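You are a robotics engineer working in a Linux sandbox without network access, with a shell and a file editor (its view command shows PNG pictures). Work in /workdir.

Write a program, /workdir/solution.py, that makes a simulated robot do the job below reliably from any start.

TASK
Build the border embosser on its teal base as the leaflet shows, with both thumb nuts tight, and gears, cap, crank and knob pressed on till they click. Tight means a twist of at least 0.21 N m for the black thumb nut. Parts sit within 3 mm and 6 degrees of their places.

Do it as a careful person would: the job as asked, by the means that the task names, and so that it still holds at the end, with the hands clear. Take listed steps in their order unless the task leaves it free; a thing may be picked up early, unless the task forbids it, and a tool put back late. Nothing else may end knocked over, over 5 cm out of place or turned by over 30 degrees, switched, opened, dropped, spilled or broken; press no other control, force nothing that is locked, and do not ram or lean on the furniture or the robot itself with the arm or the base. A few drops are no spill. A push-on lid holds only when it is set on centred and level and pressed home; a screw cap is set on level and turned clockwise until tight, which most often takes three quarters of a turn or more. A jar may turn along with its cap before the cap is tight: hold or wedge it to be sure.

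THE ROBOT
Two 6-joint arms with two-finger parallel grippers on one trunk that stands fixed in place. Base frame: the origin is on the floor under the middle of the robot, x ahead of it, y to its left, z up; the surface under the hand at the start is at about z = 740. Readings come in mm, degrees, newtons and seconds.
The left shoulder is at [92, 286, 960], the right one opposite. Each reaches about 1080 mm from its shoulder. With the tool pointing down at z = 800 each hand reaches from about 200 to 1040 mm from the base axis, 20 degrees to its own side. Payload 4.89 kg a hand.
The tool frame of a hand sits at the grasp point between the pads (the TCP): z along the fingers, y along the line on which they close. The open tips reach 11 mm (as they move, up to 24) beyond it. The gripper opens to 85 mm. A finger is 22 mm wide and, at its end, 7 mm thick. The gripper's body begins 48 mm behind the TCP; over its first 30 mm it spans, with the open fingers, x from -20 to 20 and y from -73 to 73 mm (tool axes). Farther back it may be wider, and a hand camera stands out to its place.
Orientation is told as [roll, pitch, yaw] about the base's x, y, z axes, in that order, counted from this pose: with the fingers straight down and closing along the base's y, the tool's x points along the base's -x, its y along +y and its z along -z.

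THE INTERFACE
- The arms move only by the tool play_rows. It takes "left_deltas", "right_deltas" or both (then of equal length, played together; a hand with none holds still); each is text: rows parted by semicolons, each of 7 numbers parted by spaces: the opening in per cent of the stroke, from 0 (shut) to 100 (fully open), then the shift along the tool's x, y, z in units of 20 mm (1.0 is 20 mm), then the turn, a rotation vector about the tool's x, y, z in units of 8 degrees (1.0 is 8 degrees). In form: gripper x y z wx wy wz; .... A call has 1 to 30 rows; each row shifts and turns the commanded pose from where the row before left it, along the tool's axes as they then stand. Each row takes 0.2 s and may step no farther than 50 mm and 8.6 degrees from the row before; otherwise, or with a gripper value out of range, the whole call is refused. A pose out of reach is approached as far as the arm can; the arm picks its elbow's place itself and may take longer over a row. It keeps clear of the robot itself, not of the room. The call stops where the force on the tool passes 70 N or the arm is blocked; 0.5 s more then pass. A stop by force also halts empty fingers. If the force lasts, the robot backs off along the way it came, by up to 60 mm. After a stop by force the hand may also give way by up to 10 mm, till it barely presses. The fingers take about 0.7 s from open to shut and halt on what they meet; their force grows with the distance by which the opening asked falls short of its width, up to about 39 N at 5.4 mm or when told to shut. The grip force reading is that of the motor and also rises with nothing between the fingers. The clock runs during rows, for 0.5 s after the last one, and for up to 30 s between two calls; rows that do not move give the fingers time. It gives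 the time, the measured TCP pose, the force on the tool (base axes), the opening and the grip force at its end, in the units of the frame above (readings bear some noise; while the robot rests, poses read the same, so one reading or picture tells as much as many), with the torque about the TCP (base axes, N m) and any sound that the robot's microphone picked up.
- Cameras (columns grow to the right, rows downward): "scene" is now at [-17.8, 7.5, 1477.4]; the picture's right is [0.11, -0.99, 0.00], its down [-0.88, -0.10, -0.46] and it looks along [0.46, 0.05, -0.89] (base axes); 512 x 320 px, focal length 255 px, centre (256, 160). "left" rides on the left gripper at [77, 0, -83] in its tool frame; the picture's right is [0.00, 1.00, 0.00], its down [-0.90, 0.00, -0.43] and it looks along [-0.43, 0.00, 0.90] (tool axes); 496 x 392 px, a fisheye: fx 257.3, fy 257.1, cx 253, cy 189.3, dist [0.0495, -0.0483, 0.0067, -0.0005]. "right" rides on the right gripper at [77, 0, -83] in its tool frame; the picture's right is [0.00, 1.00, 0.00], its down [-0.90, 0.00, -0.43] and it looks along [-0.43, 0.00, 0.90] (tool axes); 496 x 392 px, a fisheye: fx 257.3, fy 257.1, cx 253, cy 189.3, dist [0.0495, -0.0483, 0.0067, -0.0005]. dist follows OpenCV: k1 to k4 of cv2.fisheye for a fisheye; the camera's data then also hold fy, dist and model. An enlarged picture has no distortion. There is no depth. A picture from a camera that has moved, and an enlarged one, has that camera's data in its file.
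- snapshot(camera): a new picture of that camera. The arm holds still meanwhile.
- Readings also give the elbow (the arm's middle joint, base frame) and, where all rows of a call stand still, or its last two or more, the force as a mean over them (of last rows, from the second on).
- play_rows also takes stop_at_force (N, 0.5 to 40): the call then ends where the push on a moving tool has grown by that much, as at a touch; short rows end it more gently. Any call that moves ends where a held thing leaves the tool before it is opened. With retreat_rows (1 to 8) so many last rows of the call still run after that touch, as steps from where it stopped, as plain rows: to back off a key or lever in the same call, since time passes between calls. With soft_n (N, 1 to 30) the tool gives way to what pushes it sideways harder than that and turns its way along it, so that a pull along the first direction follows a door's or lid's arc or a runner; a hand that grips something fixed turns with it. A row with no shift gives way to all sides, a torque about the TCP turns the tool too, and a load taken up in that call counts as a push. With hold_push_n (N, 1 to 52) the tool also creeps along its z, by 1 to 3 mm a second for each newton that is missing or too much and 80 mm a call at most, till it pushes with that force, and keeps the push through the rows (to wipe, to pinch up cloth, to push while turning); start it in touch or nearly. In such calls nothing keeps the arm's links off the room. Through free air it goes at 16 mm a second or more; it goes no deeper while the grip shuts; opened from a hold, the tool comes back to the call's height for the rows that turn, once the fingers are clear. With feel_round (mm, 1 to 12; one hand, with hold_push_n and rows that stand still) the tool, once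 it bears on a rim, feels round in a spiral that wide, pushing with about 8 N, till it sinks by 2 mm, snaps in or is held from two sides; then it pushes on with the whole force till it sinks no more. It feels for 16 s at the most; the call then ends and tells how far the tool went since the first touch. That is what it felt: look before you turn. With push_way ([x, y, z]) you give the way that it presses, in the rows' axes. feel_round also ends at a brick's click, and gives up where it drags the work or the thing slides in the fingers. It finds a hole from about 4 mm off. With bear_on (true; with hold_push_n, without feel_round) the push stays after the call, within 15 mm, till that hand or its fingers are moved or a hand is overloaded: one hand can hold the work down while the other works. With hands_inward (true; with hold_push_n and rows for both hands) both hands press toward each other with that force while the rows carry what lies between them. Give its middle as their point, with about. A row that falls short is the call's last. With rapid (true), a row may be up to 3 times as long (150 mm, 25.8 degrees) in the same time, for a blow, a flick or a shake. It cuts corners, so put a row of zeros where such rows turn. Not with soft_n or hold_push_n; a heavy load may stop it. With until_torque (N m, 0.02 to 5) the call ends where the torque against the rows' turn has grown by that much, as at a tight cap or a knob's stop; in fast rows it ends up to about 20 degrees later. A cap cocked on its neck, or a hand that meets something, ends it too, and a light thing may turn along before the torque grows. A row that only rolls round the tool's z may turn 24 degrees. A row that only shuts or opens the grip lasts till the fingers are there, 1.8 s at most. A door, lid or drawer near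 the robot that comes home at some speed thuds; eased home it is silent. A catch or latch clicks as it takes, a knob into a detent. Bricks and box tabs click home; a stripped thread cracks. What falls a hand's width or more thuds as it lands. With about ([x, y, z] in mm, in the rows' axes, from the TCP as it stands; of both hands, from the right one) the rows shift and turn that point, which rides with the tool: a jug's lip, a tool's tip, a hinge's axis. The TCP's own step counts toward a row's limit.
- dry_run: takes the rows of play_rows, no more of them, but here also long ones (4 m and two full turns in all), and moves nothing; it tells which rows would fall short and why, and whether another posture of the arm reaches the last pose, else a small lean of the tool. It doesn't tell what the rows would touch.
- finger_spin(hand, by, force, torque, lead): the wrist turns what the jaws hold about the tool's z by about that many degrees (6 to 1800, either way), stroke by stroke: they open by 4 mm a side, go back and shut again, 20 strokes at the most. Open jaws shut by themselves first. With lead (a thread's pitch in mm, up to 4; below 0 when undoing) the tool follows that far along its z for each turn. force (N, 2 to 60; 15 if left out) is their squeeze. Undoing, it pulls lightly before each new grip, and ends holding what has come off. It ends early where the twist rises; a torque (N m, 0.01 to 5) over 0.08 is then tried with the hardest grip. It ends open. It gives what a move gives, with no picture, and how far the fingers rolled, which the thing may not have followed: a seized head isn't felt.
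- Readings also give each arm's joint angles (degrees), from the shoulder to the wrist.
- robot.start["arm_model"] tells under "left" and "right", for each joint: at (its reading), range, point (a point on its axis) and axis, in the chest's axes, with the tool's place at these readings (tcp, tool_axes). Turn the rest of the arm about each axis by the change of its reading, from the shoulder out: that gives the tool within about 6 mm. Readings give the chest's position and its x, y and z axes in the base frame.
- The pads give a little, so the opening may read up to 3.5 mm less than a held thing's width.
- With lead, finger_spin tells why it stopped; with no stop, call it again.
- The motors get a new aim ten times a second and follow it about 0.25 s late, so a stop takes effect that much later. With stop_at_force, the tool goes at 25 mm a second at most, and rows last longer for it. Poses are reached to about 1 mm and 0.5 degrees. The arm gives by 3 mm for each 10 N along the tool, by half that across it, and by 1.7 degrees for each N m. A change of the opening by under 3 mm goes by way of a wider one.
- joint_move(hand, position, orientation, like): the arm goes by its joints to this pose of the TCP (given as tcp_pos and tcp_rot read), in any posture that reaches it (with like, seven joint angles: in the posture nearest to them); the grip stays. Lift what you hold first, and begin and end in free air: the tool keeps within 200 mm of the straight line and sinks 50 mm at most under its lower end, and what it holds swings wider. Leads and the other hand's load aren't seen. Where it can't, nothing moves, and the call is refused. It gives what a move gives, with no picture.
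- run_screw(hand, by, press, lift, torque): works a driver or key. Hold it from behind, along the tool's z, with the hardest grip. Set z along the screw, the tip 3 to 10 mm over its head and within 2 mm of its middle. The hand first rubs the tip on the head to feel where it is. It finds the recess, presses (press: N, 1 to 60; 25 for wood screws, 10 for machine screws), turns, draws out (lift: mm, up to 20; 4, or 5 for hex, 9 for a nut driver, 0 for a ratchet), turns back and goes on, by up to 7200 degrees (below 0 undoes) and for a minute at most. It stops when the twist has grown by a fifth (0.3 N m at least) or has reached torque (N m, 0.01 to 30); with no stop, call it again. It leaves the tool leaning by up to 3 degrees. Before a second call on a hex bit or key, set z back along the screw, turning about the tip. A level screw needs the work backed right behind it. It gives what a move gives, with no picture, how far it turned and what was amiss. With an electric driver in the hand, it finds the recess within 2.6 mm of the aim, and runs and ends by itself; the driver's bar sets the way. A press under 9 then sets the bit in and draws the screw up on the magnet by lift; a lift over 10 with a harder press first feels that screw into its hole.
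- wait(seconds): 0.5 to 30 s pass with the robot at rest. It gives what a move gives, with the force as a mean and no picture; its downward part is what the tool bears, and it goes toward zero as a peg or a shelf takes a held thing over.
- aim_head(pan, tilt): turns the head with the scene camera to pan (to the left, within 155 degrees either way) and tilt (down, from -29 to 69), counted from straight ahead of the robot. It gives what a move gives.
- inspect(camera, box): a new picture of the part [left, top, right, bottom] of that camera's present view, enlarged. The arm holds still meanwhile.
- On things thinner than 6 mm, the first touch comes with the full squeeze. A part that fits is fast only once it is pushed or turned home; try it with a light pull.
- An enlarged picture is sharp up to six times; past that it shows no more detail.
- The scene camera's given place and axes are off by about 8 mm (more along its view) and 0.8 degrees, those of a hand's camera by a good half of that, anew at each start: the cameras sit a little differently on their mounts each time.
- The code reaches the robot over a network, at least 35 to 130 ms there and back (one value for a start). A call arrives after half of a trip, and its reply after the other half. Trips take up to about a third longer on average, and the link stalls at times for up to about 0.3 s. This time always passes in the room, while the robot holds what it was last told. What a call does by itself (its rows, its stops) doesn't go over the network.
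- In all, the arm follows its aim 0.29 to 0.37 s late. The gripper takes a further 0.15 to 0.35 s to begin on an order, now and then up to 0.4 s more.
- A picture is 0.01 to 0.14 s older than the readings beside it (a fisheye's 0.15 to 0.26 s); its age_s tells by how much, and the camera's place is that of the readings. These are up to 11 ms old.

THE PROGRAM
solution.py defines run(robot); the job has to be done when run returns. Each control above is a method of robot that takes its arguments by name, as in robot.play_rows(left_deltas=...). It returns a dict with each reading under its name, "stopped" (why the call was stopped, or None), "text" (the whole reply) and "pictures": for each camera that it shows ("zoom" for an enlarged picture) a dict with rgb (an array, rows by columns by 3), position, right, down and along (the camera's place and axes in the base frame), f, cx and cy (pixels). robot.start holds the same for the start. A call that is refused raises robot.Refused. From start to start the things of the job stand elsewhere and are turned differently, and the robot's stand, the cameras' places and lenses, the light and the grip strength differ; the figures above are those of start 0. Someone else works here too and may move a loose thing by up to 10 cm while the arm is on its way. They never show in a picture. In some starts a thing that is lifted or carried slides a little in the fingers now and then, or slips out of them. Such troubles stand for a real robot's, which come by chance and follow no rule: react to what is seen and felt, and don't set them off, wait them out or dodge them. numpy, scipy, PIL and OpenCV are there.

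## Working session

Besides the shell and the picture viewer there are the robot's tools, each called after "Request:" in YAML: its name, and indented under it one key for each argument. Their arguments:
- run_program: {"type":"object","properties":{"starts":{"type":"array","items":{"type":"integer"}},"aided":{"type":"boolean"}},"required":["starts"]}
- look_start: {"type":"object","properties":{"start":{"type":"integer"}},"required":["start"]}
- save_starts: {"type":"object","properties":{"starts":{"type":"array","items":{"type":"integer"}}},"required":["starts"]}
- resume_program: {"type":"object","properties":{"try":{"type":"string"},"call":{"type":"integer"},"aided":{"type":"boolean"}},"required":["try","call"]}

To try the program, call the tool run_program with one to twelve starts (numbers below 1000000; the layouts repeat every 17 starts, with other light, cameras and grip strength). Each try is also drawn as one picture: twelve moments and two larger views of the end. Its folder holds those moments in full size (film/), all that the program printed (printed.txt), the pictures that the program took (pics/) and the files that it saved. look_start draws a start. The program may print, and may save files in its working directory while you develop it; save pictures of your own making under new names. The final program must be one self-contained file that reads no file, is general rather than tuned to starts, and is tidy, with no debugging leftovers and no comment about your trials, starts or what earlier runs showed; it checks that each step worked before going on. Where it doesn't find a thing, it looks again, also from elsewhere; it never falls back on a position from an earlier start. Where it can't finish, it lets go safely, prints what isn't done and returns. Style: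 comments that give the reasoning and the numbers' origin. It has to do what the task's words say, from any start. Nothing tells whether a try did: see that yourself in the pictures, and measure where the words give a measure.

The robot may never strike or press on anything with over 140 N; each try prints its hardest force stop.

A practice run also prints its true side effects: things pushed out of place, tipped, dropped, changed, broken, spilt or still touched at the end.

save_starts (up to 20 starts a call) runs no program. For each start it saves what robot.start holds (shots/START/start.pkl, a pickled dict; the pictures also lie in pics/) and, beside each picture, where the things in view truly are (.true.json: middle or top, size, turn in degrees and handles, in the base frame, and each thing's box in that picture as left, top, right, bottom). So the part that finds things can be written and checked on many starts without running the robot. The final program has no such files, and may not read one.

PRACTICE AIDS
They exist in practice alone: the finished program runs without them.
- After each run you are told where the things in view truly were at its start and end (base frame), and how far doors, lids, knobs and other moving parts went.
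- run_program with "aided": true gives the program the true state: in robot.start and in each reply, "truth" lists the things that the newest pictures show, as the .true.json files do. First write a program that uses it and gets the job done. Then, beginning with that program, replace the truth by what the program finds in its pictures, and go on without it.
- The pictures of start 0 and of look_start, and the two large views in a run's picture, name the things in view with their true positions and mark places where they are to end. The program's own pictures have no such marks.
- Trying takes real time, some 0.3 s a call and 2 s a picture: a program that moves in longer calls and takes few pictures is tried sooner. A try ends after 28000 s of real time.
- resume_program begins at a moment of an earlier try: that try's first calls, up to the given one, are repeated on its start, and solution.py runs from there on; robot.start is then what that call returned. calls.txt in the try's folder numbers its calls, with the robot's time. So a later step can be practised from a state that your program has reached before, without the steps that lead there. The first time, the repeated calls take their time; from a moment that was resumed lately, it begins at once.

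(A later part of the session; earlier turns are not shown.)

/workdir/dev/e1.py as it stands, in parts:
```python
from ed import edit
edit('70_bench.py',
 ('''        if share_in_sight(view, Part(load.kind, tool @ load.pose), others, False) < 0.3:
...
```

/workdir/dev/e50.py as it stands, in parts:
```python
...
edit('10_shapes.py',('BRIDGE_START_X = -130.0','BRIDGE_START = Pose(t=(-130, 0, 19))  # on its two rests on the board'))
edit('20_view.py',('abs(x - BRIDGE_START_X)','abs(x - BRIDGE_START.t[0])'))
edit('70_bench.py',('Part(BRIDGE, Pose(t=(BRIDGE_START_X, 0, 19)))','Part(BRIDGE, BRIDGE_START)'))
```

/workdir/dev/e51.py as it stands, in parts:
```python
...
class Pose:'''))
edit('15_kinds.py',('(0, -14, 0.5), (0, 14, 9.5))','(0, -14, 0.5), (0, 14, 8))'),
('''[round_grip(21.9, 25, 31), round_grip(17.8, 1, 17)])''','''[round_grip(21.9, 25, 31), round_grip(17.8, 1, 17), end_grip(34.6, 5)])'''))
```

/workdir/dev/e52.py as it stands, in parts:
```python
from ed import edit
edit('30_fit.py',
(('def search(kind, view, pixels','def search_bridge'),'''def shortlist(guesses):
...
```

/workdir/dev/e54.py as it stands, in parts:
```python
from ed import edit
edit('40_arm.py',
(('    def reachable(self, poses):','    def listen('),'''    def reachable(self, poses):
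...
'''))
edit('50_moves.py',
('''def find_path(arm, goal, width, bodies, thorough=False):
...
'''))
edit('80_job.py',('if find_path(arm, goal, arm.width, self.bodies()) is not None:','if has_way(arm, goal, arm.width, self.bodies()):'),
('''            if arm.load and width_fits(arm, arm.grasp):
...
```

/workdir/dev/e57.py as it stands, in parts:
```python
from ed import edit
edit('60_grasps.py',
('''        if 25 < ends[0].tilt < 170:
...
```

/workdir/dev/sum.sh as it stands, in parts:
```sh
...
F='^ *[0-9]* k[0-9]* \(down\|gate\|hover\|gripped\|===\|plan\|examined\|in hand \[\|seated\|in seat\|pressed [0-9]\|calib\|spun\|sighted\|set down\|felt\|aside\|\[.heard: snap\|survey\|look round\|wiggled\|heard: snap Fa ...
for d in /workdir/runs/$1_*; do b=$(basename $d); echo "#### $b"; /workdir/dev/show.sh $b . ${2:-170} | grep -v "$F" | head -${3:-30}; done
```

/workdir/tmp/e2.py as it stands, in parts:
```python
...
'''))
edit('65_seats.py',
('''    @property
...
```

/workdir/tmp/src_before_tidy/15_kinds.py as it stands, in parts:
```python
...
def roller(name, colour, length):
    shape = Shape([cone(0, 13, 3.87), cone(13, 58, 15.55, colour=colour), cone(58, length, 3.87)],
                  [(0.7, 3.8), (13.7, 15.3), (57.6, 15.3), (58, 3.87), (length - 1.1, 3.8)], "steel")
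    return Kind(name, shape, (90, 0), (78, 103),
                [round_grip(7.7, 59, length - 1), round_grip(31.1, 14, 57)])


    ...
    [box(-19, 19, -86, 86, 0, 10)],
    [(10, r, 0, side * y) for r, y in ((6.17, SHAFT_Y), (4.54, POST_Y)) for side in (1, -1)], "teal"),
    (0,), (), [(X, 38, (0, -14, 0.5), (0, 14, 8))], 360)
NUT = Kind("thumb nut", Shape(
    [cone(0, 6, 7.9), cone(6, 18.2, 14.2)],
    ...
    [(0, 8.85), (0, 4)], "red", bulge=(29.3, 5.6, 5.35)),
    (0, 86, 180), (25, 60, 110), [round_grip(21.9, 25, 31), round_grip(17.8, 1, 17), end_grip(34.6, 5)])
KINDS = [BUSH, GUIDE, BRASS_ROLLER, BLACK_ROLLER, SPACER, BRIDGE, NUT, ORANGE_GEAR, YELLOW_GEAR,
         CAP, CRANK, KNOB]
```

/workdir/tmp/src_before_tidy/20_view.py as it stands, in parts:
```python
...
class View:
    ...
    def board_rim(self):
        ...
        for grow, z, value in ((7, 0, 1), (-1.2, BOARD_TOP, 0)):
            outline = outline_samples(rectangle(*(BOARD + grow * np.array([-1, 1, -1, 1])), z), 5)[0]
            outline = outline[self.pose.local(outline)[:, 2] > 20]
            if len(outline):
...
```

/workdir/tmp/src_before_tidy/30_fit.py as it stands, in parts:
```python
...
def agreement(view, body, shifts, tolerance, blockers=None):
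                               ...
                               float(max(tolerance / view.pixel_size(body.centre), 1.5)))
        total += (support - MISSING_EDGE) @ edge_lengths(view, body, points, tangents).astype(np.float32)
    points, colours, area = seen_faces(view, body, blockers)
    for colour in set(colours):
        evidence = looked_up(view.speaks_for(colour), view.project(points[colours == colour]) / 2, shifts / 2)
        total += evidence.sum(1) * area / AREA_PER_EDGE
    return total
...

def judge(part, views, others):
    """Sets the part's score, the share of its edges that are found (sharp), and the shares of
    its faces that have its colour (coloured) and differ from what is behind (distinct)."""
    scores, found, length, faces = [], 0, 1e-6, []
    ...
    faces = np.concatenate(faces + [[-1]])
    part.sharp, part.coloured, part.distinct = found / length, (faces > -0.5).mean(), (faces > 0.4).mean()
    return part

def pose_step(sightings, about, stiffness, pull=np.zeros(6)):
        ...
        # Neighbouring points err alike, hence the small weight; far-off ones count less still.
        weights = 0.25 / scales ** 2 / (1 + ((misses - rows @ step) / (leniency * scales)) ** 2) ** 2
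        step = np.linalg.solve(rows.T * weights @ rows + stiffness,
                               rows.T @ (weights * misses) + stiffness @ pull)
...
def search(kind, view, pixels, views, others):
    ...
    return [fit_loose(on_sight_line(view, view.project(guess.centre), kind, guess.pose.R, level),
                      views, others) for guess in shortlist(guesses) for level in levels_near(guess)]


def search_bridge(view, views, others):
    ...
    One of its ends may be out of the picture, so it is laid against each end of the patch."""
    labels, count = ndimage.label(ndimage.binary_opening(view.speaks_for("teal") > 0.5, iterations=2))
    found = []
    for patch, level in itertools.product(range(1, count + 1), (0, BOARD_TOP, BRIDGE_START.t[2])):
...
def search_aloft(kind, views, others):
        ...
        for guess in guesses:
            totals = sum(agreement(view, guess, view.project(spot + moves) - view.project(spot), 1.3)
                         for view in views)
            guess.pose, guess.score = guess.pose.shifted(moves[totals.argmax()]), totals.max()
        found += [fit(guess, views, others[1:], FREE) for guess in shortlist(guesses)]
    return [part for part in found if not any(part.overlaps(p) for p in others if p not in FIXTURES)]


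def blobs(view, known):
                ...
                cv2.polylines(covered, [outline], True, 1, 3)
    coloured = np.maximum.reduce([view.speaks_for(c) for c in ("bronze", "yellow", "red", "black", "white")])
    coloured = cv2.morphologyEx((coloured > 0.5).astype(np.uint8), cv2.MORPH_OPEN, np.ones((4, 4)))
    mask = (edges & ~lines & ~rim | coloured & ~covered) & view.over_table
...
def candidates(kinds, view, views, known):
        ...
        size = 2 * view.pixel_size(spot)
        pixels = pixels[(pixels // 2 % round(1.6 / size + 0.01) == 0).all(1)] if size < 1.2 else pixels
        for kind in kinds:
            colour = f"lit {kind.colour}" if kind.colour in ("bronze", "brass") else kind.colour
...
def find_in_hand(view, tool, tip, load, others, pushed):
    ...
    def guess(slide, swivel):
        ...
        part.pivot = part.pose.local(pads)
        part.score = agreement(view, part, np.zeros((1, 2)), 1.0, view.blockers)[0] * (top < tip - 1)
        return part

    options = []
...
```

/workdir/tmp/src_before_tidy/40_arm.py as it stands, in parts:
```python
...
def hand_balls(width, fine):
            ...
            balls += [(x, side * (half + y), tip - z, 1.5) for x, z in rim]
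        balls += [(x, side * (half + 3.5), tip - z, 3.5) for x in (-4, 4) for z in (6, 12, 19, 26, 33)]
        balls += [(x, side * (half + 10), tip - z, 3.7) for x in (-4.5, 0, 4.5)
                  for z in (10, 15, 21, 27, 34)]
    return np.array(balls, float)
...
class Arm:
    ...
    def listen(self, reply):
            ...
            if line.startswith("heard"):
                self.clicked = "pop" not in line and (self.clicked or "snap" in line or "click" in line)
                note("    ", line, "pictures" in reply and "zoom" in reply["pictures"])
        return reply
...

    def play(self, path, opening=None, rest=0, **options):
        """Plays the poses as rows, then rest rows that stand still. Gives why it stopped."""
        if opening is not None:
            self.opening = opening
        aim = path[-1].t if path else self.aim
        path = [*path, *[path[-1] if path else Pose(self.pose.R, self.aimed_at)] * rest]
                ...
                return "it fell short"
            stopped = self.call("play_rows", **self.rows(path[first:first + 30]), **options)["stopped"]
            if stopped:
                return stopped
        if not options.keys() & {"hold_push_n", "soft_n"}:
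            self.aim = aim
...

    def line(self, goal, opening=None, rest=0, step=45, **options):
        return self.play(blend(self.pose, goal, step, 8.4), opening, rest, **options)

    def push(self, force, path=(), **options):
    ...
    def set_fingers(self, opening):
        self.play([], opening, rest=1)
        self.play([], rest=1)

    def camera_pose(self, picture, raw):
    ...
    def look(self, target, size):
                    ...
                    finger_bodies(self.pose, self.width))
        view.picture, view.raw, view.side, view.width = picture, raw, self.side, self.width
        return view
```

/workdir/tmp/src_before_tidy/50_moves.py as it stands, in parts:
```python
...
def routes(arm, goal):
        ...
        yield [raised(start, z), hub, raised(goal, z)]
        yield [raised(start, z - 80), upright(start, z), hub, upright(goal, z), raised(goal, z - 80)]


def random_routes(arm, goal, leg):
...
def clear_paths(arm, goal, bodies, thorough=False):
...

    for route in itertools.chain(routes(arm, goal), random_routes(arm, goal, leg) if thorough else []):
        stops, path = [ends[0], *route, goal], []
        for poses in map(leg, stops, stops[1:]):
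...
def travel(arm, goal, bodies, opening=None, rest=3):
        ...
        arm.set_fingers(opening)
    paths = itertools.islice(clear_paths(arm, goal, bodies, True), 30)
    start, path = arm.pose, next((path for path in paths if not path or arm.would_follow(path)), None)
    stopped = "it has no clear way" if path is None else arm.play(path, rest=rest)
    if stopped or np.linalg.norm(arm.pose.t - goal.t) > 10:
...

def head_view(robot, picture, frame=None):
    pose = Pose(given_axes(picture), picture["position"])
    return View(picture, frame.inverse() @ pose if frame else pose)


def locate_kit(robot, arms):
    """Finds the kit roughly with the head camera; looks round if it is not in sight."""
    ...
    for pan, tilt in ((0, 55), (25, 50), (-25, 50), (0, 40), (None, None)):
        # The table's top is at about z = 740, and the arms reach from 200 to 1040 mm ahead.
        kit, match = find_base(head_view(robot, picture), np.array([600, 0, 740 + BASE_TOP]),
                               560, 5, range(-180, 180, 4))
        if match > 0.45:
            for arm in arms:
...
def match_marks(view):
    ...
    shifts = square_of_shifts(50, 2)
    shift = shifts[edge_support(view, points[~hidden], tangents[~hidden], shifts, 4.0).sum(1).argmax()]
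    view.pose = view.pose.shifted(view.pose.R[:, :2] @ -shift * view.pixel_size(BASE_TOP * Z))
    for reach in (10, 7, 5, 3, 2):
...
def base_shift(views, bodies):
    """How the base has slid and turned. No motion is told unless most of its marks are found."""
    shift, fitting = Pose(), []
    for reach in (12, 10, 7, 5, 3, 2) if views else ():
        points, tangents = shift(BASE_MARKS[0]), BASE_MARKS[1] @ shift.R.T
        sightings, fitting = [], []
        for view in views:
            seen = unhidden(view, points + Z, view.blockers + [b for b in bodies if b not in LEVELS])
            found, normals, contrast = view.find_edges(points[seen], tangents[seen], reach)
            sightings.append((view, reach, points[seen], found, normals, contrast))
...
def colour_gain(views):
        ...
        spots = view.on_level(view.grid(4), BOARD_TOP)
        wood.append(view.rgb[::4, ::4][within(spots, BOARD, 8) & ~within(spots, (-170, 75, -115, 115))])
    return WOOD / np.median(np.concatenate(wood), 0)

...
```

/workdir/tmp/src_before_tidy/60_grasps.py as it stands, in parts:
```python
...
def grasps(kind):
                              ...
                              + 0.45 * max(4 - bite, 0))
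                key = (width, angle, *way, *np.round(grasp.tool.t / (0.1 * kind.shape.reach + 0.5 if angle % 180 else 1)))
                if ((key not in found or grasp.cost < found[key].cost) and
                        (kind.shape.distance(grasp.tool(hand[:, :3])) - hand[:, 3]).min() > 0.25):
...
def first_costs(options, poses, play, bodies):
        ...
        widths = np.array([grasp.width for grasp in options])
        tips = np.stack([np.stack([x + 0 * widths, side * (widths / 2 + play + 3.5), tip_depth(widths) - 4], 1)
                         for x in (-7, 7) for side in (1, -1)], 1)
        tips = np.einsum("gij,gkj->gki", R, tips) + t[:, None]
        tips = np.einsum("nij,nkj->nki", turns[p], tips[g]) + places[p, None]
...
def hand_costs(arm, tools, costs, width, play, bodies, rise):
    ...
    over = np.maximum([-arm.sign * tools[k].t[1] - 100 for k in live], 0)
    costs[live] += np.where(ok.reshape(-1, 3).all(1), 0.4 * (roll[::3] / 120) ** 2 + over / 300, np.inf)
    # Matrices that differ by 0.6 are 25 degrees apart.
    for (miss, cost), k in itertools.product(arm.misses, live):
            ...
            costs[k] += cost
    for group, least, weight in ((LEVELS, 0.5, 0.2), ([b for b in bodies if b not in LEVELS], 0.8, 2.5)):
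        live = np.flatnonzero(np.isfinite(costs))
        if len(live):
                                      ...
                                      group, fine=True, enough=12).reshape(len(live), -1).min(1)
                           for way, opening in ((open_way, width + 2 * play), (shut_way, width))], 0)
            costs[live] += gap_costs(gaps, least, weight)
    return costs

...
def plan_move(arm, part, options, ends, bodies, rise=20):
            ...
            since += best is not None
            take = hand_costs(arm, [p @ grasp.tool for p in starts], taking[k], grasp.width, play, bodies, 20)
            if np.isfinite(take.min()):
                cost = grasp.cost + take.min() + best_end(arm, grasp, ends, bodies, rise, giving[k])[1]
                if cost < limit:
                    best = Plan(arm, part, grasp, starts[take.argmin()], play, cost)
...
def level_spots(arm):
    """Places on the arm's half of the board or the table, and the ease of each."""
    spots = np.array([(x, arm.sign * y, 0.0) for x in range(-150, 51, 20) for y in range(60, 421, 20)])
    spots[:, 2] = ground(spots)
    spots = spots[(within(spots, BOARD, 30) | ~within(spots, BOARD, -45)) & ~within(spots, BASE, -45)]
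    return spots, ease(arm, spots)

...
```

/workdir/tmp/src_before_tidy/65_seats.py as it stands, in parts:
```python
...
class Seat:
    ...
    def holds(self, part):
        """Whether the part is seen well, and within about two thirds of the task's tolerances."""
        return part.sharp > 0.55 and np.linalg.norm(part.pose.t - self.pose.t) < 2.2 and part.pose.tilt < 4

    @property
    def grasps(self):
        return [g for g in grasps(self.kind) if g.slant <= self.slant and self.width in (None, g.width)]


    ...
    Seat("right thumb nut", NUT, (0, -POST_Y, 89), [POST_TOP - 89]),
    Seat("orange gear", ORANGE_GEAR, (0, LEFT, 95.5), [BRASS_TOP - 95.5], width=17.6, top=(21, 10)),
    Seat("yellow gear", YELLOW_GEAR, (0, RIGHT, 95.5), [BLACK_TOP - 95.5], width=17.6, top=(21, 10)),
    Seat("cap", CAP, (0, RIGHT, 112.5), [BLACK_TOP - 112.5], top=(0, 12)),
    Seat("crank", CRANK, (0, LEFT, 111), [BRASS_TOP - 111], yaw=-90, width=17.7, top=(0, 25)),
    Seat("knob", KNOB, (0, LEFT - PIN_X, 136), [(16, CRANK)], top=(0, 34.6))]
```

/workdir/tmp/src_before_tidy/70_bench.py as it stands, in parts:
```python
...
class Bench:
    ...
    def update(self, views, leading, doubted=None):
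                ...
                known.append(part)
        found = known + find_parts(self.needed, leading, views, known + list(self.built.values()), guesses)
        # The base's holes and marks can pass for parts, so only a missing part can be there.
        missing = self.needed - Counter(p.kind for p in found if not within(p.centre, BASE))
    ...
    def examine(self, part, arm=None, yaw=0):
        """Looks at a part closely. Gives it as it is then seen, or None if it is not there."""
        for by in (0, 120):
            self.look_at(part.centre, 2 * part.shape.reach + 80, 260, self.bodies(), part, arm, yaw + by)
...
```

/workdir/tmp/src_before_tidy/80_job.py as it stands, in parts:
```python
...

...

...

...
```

```bash
cd /workdir/dev && cat > /tmp/e.py <<'E'
import sys; sys.path.insert(0,'/workdir/dev')
from ed import edit
edit('15_kinds.py',
('''                  [(0.7, 3.8), (13.7, 15.3), (57.6, 15.3), (58, 3.87), (length - 1.1, 3.8)], "steel")''',
 '''                  [(0.7, 3.8), (13.7, 15.3), (57.6, 15.3), (58, 3.87), (length - 1.1, 3.8)],
                  "steel")'''),
('''    [(10, r, 0, side * y) for r, y in ((6.17, SHAFT_Y), (4.54, POST_Y)) for side in (1, -1)], "teal"),
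    (0,), (), [''','''    [(10, r, 0, side * y) for r, y in ((6.17, SHAFT_Y), (4.54, POST_Y)) for side in (1, -1)],
    "teal"),
    (0,), (), ['''),
('''    (0, 86, 180), (25, 60, 110), [round_grip(21.9, 25, 31), round_grip(17.8, 1, 17), end_grip(34.6, 5)])
KINDS = [BUSH, GUIDE, BRASS_ROLLER, BLACK_ROLLER, SPACER, BRIDGE, NUT, ORANGE_GEAR, YELLOW_GEAR,
         CAP, CRANK, KNOB]
''','''    (0, 86, 180), (25, 60, 110),
    [round_grip(21.9, 25, 31), round_grip(17.8, 1, 17), end_grip(34.6, 5)])
'''))
edit('20_view.py',
('''            outline = outline_samples(rectangle(*(BOARD + grow * np.array([-1, 1, -1, 1])), z), 5)[0]
''','''            edges = BOARD + grow * np.array([-1, 1, -1, 1])
            outline = outline_samples(rectangle(*edges, z), 5)[0]
'''))
edit('30_fit.py',
('''        total += (support - MISSING_EDGE) @ edge_lengths(view, body, points, tangents).astype(np.float32)
''','''        lengths = edge_lengths(view, body, points, tangents).astype(np.float32)
        total += (support - MISSING_EDGE) @ lengths
'''),
('''        evidence = looked_up(view.speaks_for(colour), view.project(points[colours == colour]) / 2, shifts / 2)
''','''        pixels = view.project(points[colours == colour])
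        evidence = looked_up(view.speaks_for(colour), pixels / 2, shifts / 2)
'''),
('''    part.sharp, part.coloured, part.distinct = found / length, (faces > -0.5).mean(), (faces > 0.4).mean()
''','''    part.sharp = found / length
    part.coloured, part.distinct = (faces > -0.5).mean(), (faces > 0.4).mean()
'''),
('''        weights = 0.25 / scales ** 2 / (1 + ((misses - rows @ step) / (leniency * scales)) ** 2) ** 2
''','''        far_off = (misses - rows @ step) / (leniency * scales)
        weights = 0.25 / scales ** 2 / (1 + far_off ** 2) ** 2
'''),
('''                      views, others) for guess in shortlist(guesses) for level in levels_near(guess)]
''','''                      views, others)
            for guess in shortlist(guesses) for level in levels_near(guess)]
'''),
('''    labels, count = ndimage.label(ndimage.binary_opening(view.speaks_for("teal") > 0.5, iterations=2))
''','''    teal = ndimage.binary_opening(view.speaks_for("teal") > 0.5, iterations=2)
    labels, count = ndimage.label(teal)
'''),
('''            totals = sum(agreement(view, guess, view.project(spot + moves) - view.project(spot), 1.3)
                         for view in views)
''','''            totals = sum(agreement(v, guess, v.project(spot + moves) - v.project(spot), 1.3)
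                         for v in views)
'''),
('''    return [part for part in found if not any(part.overlaps(p) for p in others if p not in FIXTURES)]
''','''    parts = [body for body in others if body not in FIXTURES]
    return [part for part in found if not any(part.overlaps(p) for p in parts)]
'''),
('''    coloured = np.maximum.reduce([view.speaks_for(c) for c in ("bronze", "yellow", "red", "black", "white")])
''','''    coloured = np.maximum.reduce([view.speaks_for(colour)
                                  for colour in ("bronze", "yellow", "red", "black", "white")])
'''),
('''        pixels = pixels[(pixels // 2 % round(1.6 / size + 0.01) == 0).all(1)] if size < 1.2 else pixels
''','''        if size < 1.2:
            pixels = pixels[(pixels // 2 % round(1.6 / size + 0.01) == 0).all(1)]
'''),
('''        part.score = agreement(view, part, np.zeros((1, 2)), 1.0, view.blockers)[0] * (top < tip - 1)
''','''        score = agreement(view, part, np.zeros((1, 2)), 1.0, view.blockers)[0]
        part.score = score if top < tip - 1 else 0.0
'''))
edit('40_arm.py',
('''        balls += [(x, side * (half + 3.5), tip - z, 3.5) for x in (-4, 4) for z in (6, 12, 19, 26, 33)]
''','''        balls += [(x, side * (half + 3.5), tip - z, 3.5) for x in (-4, 4)
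                  for z in (6, 12, 19, 26, 33)]
'''),
('''                self.clicked = "pop" not in line and (self.clicked or "snap" in line or "click" in line)
''','''                snapped = self.clicked or "snap" in line or "click" in line
                self.clicked = snapped and "pop" not in line
'''),
('''            stopped = self.call("play_rows", **self.rows(path[first:first + 30]), **options)["stopped"]
            if stopped:
                return stopped
''','''            reply = self.call("play_rows", **self.rows(path[first:first + 30]), **options)
            if reply["stopped"]:
                return reply["stopped"]
'''),
('''    def play(self, path, opening=None, rest=0, **options):
        """Plays the poses as rows, then rest rows that stand still. Gives why it stopped."""
        if opening is not None:
            self.opening = opening
''','''    def play(self, path, rest=0, **options):
        """Plays the poses as rows, then rest rows that stand still. Gives why it stopped."""
'''),
('''    def line(self, goal, opening=None, rest=0, step=45, **options):
        return self.play(blend(self.pose, goal, step, 8.4), opening, rest, **options)
''','''    def line(self, goal, rest=0, step=45, **options):
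        return self.play(blend(self.pose, goal, step, 8.4), rest, **options)
'''),
('''        self.play([], opening, rest=1)
        self.play([], rest=1)
''','''        """The first row lasts till the fingers are there; the second lets them come to rest."""
        self.opening = opening
        self.play([], rest=1)
        self.play([], rest=1)
'''),
('''        view.picture, view.raw, view.side, view.width = picture, raw, self.side, self.width
''','''        view.picture, view.raw = picture, raw
'''))
edit('50_moves.py',
('''        yield [raised(start, z - 80), upright(start, z), hub, upright(goal, z), raised(goal, z - 80)]
''','''        yield [raised(start, z - 80), upright(start, z), hub,
               upright(goal, z), raised(goal, z - 80)]
'''),
('''    for route in itertools.chain(routes(arm, goal), random_routes(arm, goal, leg) if thorough else []):
''','''    detours = random_routes(arm, goal, leg) if thorough else []
    for route in itertools.chain(routes(arm, goal), detours):
'''),
('''    paths = itertools.islice(clear_paths(arm, goal, bodies, True), 30)
    start, path = arm.pose, next((path for path in paths if not path or arm.would_follow(path)), None)
''','''    start, paths = arm.pose, itertools.islice(clear_paths(arm, goal, bodies, True), 30)
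    path = next((path for path in paths if not path or arm.would_follow(path)), None)
'''),
('''def head_view(robot, picture, frame=None):
    pose = Pose(given_axes(picture), picture["position"])
    return View(picture, frame.inverse() @ pose if frame else pose)


''',''),
('''        # The table's top is at about z = 740, and the arms reach from 200 to 1040 mm ahead.
        kit, match = find_base(head_view(robot, picture), np.array([600, 0, 740 + BASE_TOP]),
                               560, 5, range(-180, 180, 4))
''','''        view = View(picture, Pose(given_axes(picture), picture["position"]))
        # The table's top is at about z = 740, and the arms reach from 200 to 1040 mm ahead.
        middle = np.array([600, 0, 740 + BASE_TOP])
        kit, match = find_base(view, middle, 560, 5, range(-180, 180, 4))
'''),
('''    shift = shifts[edge_support(view, points[~hidden], tangents[~hidden], shifts, 4.0).sum(1).argmax()]
''','''    support = edge_support(view, points[~hidden], tangents[~hidden], shifts, 4.0)
    shift = shifts[support.sum(1).argmax()]
'''),
('''    shift, fitting = Pose(), []
''','''    shift, fitting = Pose(), []
    standing = [body for body in bodies if body not in LEVELS]
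'''),
('''            seen = unhidden(view, points + Z, view.blockers + [b for b in bodies if b not in LEVELS])
''','''            seen = unhidden(view, points + Z, view.blockers + standing)
'''),
('''        wood.append(view.rgb[::4, ::4][within(spots, BOARD, 8) & ~within(spots, (-170, 75, -115, 115))])
''','''        bare = within(spots, BOARD, 8) & ~within(spots, (-170, 75, -115, 115))
        wood.append(view.rgb[::4, ::4][bare])
'''))
edit('60_grasps.py',
('''                key = (width, angle, *way, *np.round(grasp.tool.t / (0.1 * kind.shape.reach + 0.5 if angle % 180 else 1)))
''','''                # Of grasps that are nearly the same, only the best is kept.
                mesh = 0.1 * kind.shape.reach + 0.5 if angle % 180 else 1
                key = (width, angle, *way, *np.round(grasp.tool.t / mesh))
'''),
('''        tips = np.stack([np.stack([x + 0 * widths, side * (widths / 2 + play + 3.5), tip_depth(widths) - 4], 1)
                         for x in (-7, 7) for side in (1, -1)], 1)
''','''        aside, deep = widths / 2 + play + 3.5, tip_depth(widths) - 4
        tips = np.stack([np.stack([x + 0 * widths, side * aside, deep], 1)
                         for x in (-7, 7) for side in (1, -1)], 1)
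'''),
('''    costs[live] += np.where(ok.reshape(-1, 3).all(1), 0.4 * (roll[::3] / 120) ** 2 + over / 300, np.inf)
''','''    awkward = 0.4 * (roll[::3] / 120) ** 2 + over / 300
    costs[live] += np.where(ok.reshape(-1, 3).all(1), awkward, np.inf)
'''),
('''    for group, least, weight in ((LEVELS, 0.5, 0.2), ([b for b in bodies if b not in LEVELS], 0.8, 2.5)):
''','''    standing = [body for body in bodies if body not in LEVELS]
    for group, least, weight in ((LEVELS, 0.5, 0.2), (standing, 0.8, 2.5)):
'''),
('''                           for way, opening in ((open_way, width + 2 * play), (shut_way, width))], 0)
''','''                           for way, opening in ((open_way, width + 2 * play), (shut_way, width))],
                          axis=0)
'''),
('''            take = hand_costs(arm, [p @ grasp.tool for p in starts], taking[k], grasp.width, play, bodies, 20)
''','''            tools = [start @ grasp.tool for start in starts]
            take = hand_costs(arm, tools, taking[k], grasp.width, play, bodies, 20)
'''),
('''                cost = grasp.cost + take.min() + best_end(arm, grasp, ends, bodies, rise, giving[k])[1]
''','''                _, give = best_end(arm, grasp, ends, bodies, rise, giving[k])
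                cost = grasp.cost + take.min() + give
'''),
('''    spots = np.array([(x, arm.sign * y, 0.0) for x in range(-150, 51, 20) for y in range(60, 421, 20)])
''','''    spots = np.array([(x, arm.sign * y, 0.0) for x in range(-150, 51, 20)
                      for y in range(60, 421, 20)])
'''),
('''    spots = spots[(within(spots, BOARD, 30) | ~within(spots, BOARD, -45)) & ~within(spots, BASE, -45)]
''','''    level = within(spots, BOARD, 30) | ~within(spots, BOARD, -45)
    spots = spots[level & ~within(spots, BASE, -45)]
'''))
edit('65_seats.py',
('''        return part.sharp > 0.55 and np.linalg.norm(part.pose.t - self.pose.t) < 2.2 and part.pose.tilt < 4
''','''        off = np.linalg.norm(part.pose.t - self.pose.t)
        return part.sharp > 0.55 and off < 2.2 and part.pose.tilt < 4
'''),
('''        return [g for g in grasps(self.kind) if g.slant <= self.slant and self.width in (None, g.width)]
''','''        return [grasp for grasp in grasps(self.kind)
                if grasp.slant <= self.slant and self.width in (None, grasp.width)]
'''),
('''    Seat("orange gear", ORANGE_GEAR, (0, LEFT, 95.5), [BRASS_TOP - 95.5], width=17.6, top=(21, 10)),
    Seat("yellow gear", YELLOW_GEAR, (0, RIGHT, 95.5), [BLACK_TOP - 95.5], width=17.6, top=(21, 10)),
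''','''    Seat("orange gear", ORANGE_GEAR, (0, LEFT, 95.5), [BRASS_TOP - 95.5],
         width=17.6, top=(21, 10)),
    Seat("yellow gear", YELLOW_GEAR, (0, RIGHT, 95.5), [BLACK_TOP - 95.5],
         width=17.6, top=(21, 10)),
'''))
edit('70_bench.py',
('''        found = known + find_parts(self.needed, leading, views, known + list(self.built.values()), guesses)
''','''        others = known + list(self.built.values())
        found = known + find_parts(self.needed, leading, views, others, guesses)
'''),
('''        for by in (0, 120):
            self.look_at(part.centre, 2 * part.shape.reach + 80, 260, self.bodies(), part, arm, yaw + by)
''','''        size = 2 * part.shape.reach + 80
        for by in (0, 120):
            self.look_at(part.centre, size, 260, self.bodies(), part, arm, yaw + by)
'''),
('''            plans = [plan_move(arm, part, grasps(part.kind), rest_poses(
                part.kind, rest, free_spots(arm, part.centre, self.bodies(part))), self.bodies(part))
                     for part in parts for arm in self.arms]
''','''            plans = [plan_rest(arm, part, rest, self.bodies(part))
                     for part in parts for arm in self.arms]
'''),
('''        if any(plan_move(arm, part, grasps(part.kind), rest_poses(
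                part.kind, rest, free_spots(arm, part.centre, without)), without)
               for rest in part.kind.rests for arm in self.arms):
''','''        if any(plan_rest(arm, part, rest, without)
               for rest in part.kind.rests for arm in self.arms):
'''),
('''        seen = fit(part, [view], self.bodies(part)[1:], springs((0.8, 0.8, 0.2), (0.5, 0.5, 2)), (1.8, 1.2, 0.8, 0.6))
''','''        stiffness = springs((0.8, 0.8, 0.2), (0.5, 0.5, 2))
        seen = fit(part, [view], self.bodies(part)[1:], stiffness, (1.8, 1.2, 0.8, 0.6))
'''),
('''        arm.load = Part(part.kind, grasp.tool.inverse().shifted(-tool.local(arm.pose.t) * (1, 0, 1)))
''','''        off = tool.local(arm.pose.t) * (1, 0, 1)
        arm.load = Part(part.kind, grasp.tool.inverse().shifted(-off))
'''))
edit('80_job.py',
('''                turns, stiffness = [a * Z for a in range(-24, 25, 3)], springs((0.5, 0.5, 0.5), (0.4, 0.4, 10))
''','''                turns = [a * Z for a in range(-24, 25, 3)]
                stiffness = springs((0.5, 0.5, 0.5), (0.4, 0.4, 10))
'''),
('''            stopped = arm.line(Pose(tool.R, (at[0], at[1], tool.t[2] + z)), step=step, stop_at_force=force)
            note("  down", z, arm.pose.t - tool.t, arm.force, stopped and stopped[:60])
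            return stopped
''','''            goal = Pose(tool.R, (at[0], at[1], tool.t[2] + z))
            return arm.line(goal, step=step, stop_at_force=force)
'''),
('''    def wiggle(self, arm, tool, seat, angle):
        """Turns the part about its axis while pushing, till it sinks: teeth find their gaps."""
''','''    def wiggle(self, arm):
        """Turns the gear by 8 degrees at a time while pushing, till its teeth find their gaps."""
'''),
('''            arm.push(4, [arm.pose.turned(way * angle * k / 4 * Z, axis) for k in range(1, 5)])
            note("  wiggled", arm.pose.t - tool.t)
''','''            arm.push(4, [arm.pose.turned(way * angle * Z, axis) for angle in (2, 4, 6, 8)])
            note("  wiggled", arm.pose.t[2] - top)
'''),
('''                self.wiggle(arm, tool, seat, 8)
''','''                self.wiggle(arm)
'''),
('''                stopped = arm.push(8, feel_round=3)
                note("  felt", arm.pose.t - tool.t, stopped)
''','''                arm.push(8, feel_round=3)
                note("  felt", arm.pose.t - tool.t)
'''),
('''        """Lowers the part through its gates till it bears. Gives whether it passed them all."""
''','''        """Lowers the part through its gates till it bears, or till it sticks at one of them."""
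'''),
('''height() > gate + 3.5:
                return False
''','''height() > gate + 3.5:
                return
'''),
('''attempt < 2:
                    return False
''','''attempt < 2:
                    return
'''),
('''                if height() > gate - 2.5:
                    return False
''','''                if height() > gate - 2.5:
                    return
'''),
('''                tool = Pose(arm.pose.R, tool.t)
        return True
''','''                tool = Pose(arm.pose.R, tool.t)
'''),
('''        reply = arm.call("finger_spin", hand=arm.side, by=by, lead=np.sign(by) * THREAD_PITCH, **options)
''','''        lead = np.sign(by) * THREAD_PITCH
        reply = arm.call("finger_spin", hand=arm.side, by=by, lead=lead, **options)
'''),
('''            wide = self.views_of(seat.pose.t * Z + 10 * Z, 220, 330, self.bodies() + [UNKNOWN_PARTS])
''','''            middle = (seat.pose.t[2] + 10) * Z
            wide = self.views_of(middle, 220, 330, self.bodies() + [UNKNOWN_PARTS])
'''),
('''                    self.set_down(arm, arm.pose.shifted((ground(part.centre) - part.lowest + 2) * Z))
''','''                    drop = part.lowest - ground(part.centre) - 2
                    self.set_down(arm, arm.pose.shifted(-drop * Z))
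'''))
E
python /tmp/e.py; cd /workdir; sed -n 1,30p src/60_grasps.py; sed -n 140,295p src/60_grasps.py; grep -n "\.play(\|\.line(" src/*.py | grep -v "step=\|rest=" 
```

```text
# ---------------------------------------------------------------------------------------------
# Choosing grasps
# ---------------------------------------------------------------------------------------------

class Grasp:
    """The tool's pose in a part's frame, and how poorly it holds there."""

    def __init__(self, tool, grip):
        self.tool, self.grip, self.width = tool, grip, grip[1]
        self.slant = round(angle_between(tool.axis, -Z))
        self.cost = 0.0

    def contact(self, face):
        """The points of the grip's face that lie under the pads (22 by 37 mm)."""
        x, _, z = self.tool.local(face).T
        z -= tip_depth(self.width)
        return face[(abs(x) < 10) & (z < -0.4) & (z > -36)]


def face_of(grip, steps=(2, 2, 1)):
    return np.array(list(itertools.product(*map(spread, grip[2], grip[3], steps))))


def extent(points):
    return np.linalg.norm(np.ptp(points, axis=0)) if len(points) else 0.0


@cache
def grasps(kind):
    """The ways to hold a part. The longer the line on which it meets the pads, the less it can
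            costs[live] += gap_costs(gaps, least, weight)
    return costs


class Plan:
    """An arm takes the part, in one of its alike poses, with the fingers open by play a side."""

    def __init__(self, arm, part, grasp, start, play, cost):
        self.arm, self.part, self.grasp = arm, part, grasp
        self.start, self.play, self.cost = start, play, cost
        self.direct = False


def best_end(arm, grasp, ends, bodies, rise, costs=None):
    """Of the ends, the one where a part so held is best let go, and what that costs."""
    if costs is None:
        costs = first_costs([grasp], ends, RELEASE_PLAY, bodies)[0]
    costs = hand_costs(arm, [end @ grasp.tool for end in ends], costs, grasp.width, RELEASE_PLAY,
                       bodies, rise)
    return ends[costs.argmin()], costs.min()


def plan_move(arm, part, options, ends, bodies, rise=20):
    """The cheapest plan to bring the part to one of the ends with one of the grasps, or None."""
    starts, best = alike(part.kind, part.pose), None
    giving = first_costs(options, ends, RELEASE_PLAY, bodies)
    # The wider the fingers open round the part, the less a wrong guess of its place matters.
    for play, narrow in ((5, 0), (2.5, 0.7)):
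        taking = first_costs(options, starts, play, bodies) + narrow
        least = taking.min(1) + giving.min(1) + [grasp.cost for grasp in options]
        tried, since = Counter(), 0
        for k in np.argsort(least):
            grasp, limit = options[k], best.cost if best else np.inf
            # The first costs leave out at least 0.45 for the gaps round the hand.
            if least[k] + 0.45 >= limit or since > 8:
                break
            # Grasps that differ only in depth mostly fail alike.
            family = (grasp.width, grasp.tool.R.tobytes())
            tried[family] += 1
            if tried[family] > 4:
                continue
            since += best is not None
            tools = [start @ grasp.tool for start in starts]
            take = hand_costs(arm, tools, taking[k], grasp.width, play, bodies, 20)
            if np.isfinite(take.min()):
                _, give = best_end(arm, grasp, ends, bodies, rise, giving[k])
                cost = grasp.cost + take.min() + give
                if cost < limit:
                    best = Plan(arm, part, grasp, starts[take.argmin()], play, cost)
    return best


def ease(arm, spots):
    """For each spot, the share of the hand's turns and leans in which the arm gets there easily."""
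    turns = [turn(35 * way) @ tool_axes(yaw) for way in (X, Y, -X, -Y) for yaw in (-100, 0, 100)]
    ok, _, gap = arm.reachable([Pose(R, spot + 30 * Z) for spot in spots for R in turns])
    return (ok & (gap > 28)).reshape(len(spots), -1).mean(1)


def plan_push(arm, part, bodies):
    """The cheapest way to push a part toward more room with the shut fingertips: its cost, the
    tool's pose behind the part, and the stroke. A long part may be pushed near an end."""
    skin, middle = part.pose(part.shape.skin), part.pose(part.kind.balance)
    steps, options = np.arange(0, 61, 5), []
    walls = [b for b in bodies if b not in LEVELS or b.shape.height > part.lowest + 3]
    for angle in range(0, 360, 15):
        way, aside = turn(angle * Z).T[:2]
        along, across = (skin - middle) @ way, (skin - middle) @ aside
        for off in (0, across.min() + 5, across.max() - 5)[:3 if np.ptp(across) > 40 else 1]:
            # What is ahead of the fingers slides till it meets something.
            ahead = abs(across - off) < 14
            gaps = clearance(skin[ahead] + Z + steps[:, None, None] * way, 0, bodies)
            length = steps[np.cumprod(gaps > min(gaps[0], 0) - 1).sum() - 1]
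            end = middle + length * way
            if length < 10 or not within(end, TABLE, min(25, middle[0] - TABLE[0] - 1)):
                continue
            # It must not end where the arms get at it less easily than now.
            now, then = np.maximum(*(ease(a, [middle, end]) for a in (arm, arm.other)))
            if then < min(now, 0.6):
                continue
            room = clearance(end[None, None], 0, walls, 80)[0]
            cost = 6 - 3 * then - room / 30 - length / 120 + 2 * within(end, BASE) + 0.03 * abs(off)
            for back, z, yaw, lean in itertools.product(
                    (12, 18), spread(skin[ahead, 2].min() + 3, skin[ahead, 2].max() - 3, 5)[:4],
                    range(0, 360, 90), (0 * X, 25 * X, -25 * X, 25 * Y, -25 * Y)):
                R = turn(lean) @ tool_axes(angle + yaw)
                tip = middle * (1, 1, 0) + off * aside + (along[ahead].min() - back) * way + z * Z
                options.append((cost + 0.02 * abs(lean).sum() + 0.03 * (z - part.lowest),
                                Pose(R, tip - tip_depth(0) * R[:, 2]), (length + back - 12) * way))
    if not options:
        return np.inf, None, None
    costs, starts, strokes = zip(*options)
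    tips = placed(starts, [(x, 0, tip_depth(0) - 8) for x in (-3, 3)])
    costs = np.where(clearance(tips, 7.5, bodies + [part]) > 0, costs, np.inf)
    costs = hand_costs(arm, starts, costs, 0, 0, bodies + [part], 0)
    for k in np.argsort(costs)[:np.isfinite(costs).sum()]:
        tools = [starts[k].shifted(share * strokes[k]) for share in spread(0, 1, 0.2)]
        if np.isfinite(hand_costs(arm, tools, np.zeros(len(tools)), 0, 0, bodies, 0)).all():
            return costs[k], starts[k], strokes[k]
    return np.inf, None, None


@cache
def level_spots(arm):
    """Places on the arm's half of the board or the table, and the ease of each."""
    spots = np.array([(x, arm.sign * y, 0.0) for x in range(-150, 51, 20)
                      for y in range(60, 421, 20)])
    spots[:, 2] = ground(spots)
    level = within(spots, BOARD, 30) | ~within(spots, BOARD, -45)
    spots = spots[level & ~within(spots, BASE, -45)]
    return spots, ease(arm, spots)


def free_spots(arm, near, bodies, count=3):
    """Roomy places in easy reach, not far from near. That place itself has proved awkward."""
    spots, easy = level_spots(arm)
    room = clearance((spots + 8 * Z)[:, None], 0, [b for b in bodies if b not in LEVELS], 70)
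    away = np.linalg.norm((spots - near)[:, :2], axis=1)
    worth = np.where((room > 25) & (away > 40), room + 60 * easy - 0.05 * away, -np.inf)
    chosen = []
    while len(chosen) < count and np.isfinite(worth.max()):
        chosen.append(spots[worth.argmax()])
        worth[np.linalg.norm(spots - chosen[-1], axis=1) < 70] = -np.inf
    return chosen


def rest_poses(kind, rest, spots):
    """The ways to lay a part on one of the spots in this rest. If the fingertips land first, it
    drops the last 2 mm."""
    spins = (0, 180) if kind.period != 360 and abs(rest[2, 2]) < 0.99 else (0,)
    # The bridge's ends look alike, so it stays turned about as it came.
    yaws = range(-60, 61, 30) if kind is BRIDGE else range(0, 360, 30)
    return [resting(kind, turn(yaw * Z) @ rest @ turn(spin * Z), spot, spot[2] + 2).pose
            for spot in spots for yaw in yaws for spin in spins]


def best_rest(arm, kind, grasp, spots, bodies):
    """Where a part so held is best laid down, or None. One that is left lying will next be
    taken with the hand leaning toward its top, so there has to be room for that."""
    for rest in kind.rests:
        ends = rest_poses(kind, rest, spots)
        costs = first_costs([grasp], ends, RELEASE_PLAY, bodies)[0]
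        if 10 < ends[0].tilt < 170:
            leaning = tool_axes(0, min(ends[0].tilt, 50))
            later = [backed(Pose(turn(heading(end.axis) * Z) @ leaning, end(kind.shape.centre)), by)
                     for end in ends for by in (25, 90)]
            gaps = gaps_along(arm, later, STROKE, [b for b in bodies if b not in LEVELS])
            costs += 5 * (1 - arm.reachable(later)[0] * gaps.clip(0) / 30).reshape(-1, 2).max(1)
        end, cost = best_end(arm, grasp, ends, bodies, 20, costs)
        if np.isfinite(cost):
            return end
    return None


src/40_arm.py:283:        return self.play(blend(self.pose, goal, step, 8.4), rest, **options)
src/50_moves.py:112:                arm.line(pose)
src/70_bench.py:281:            arm.line(arm.pose.shifted(-4 * unit(stroke)))
```

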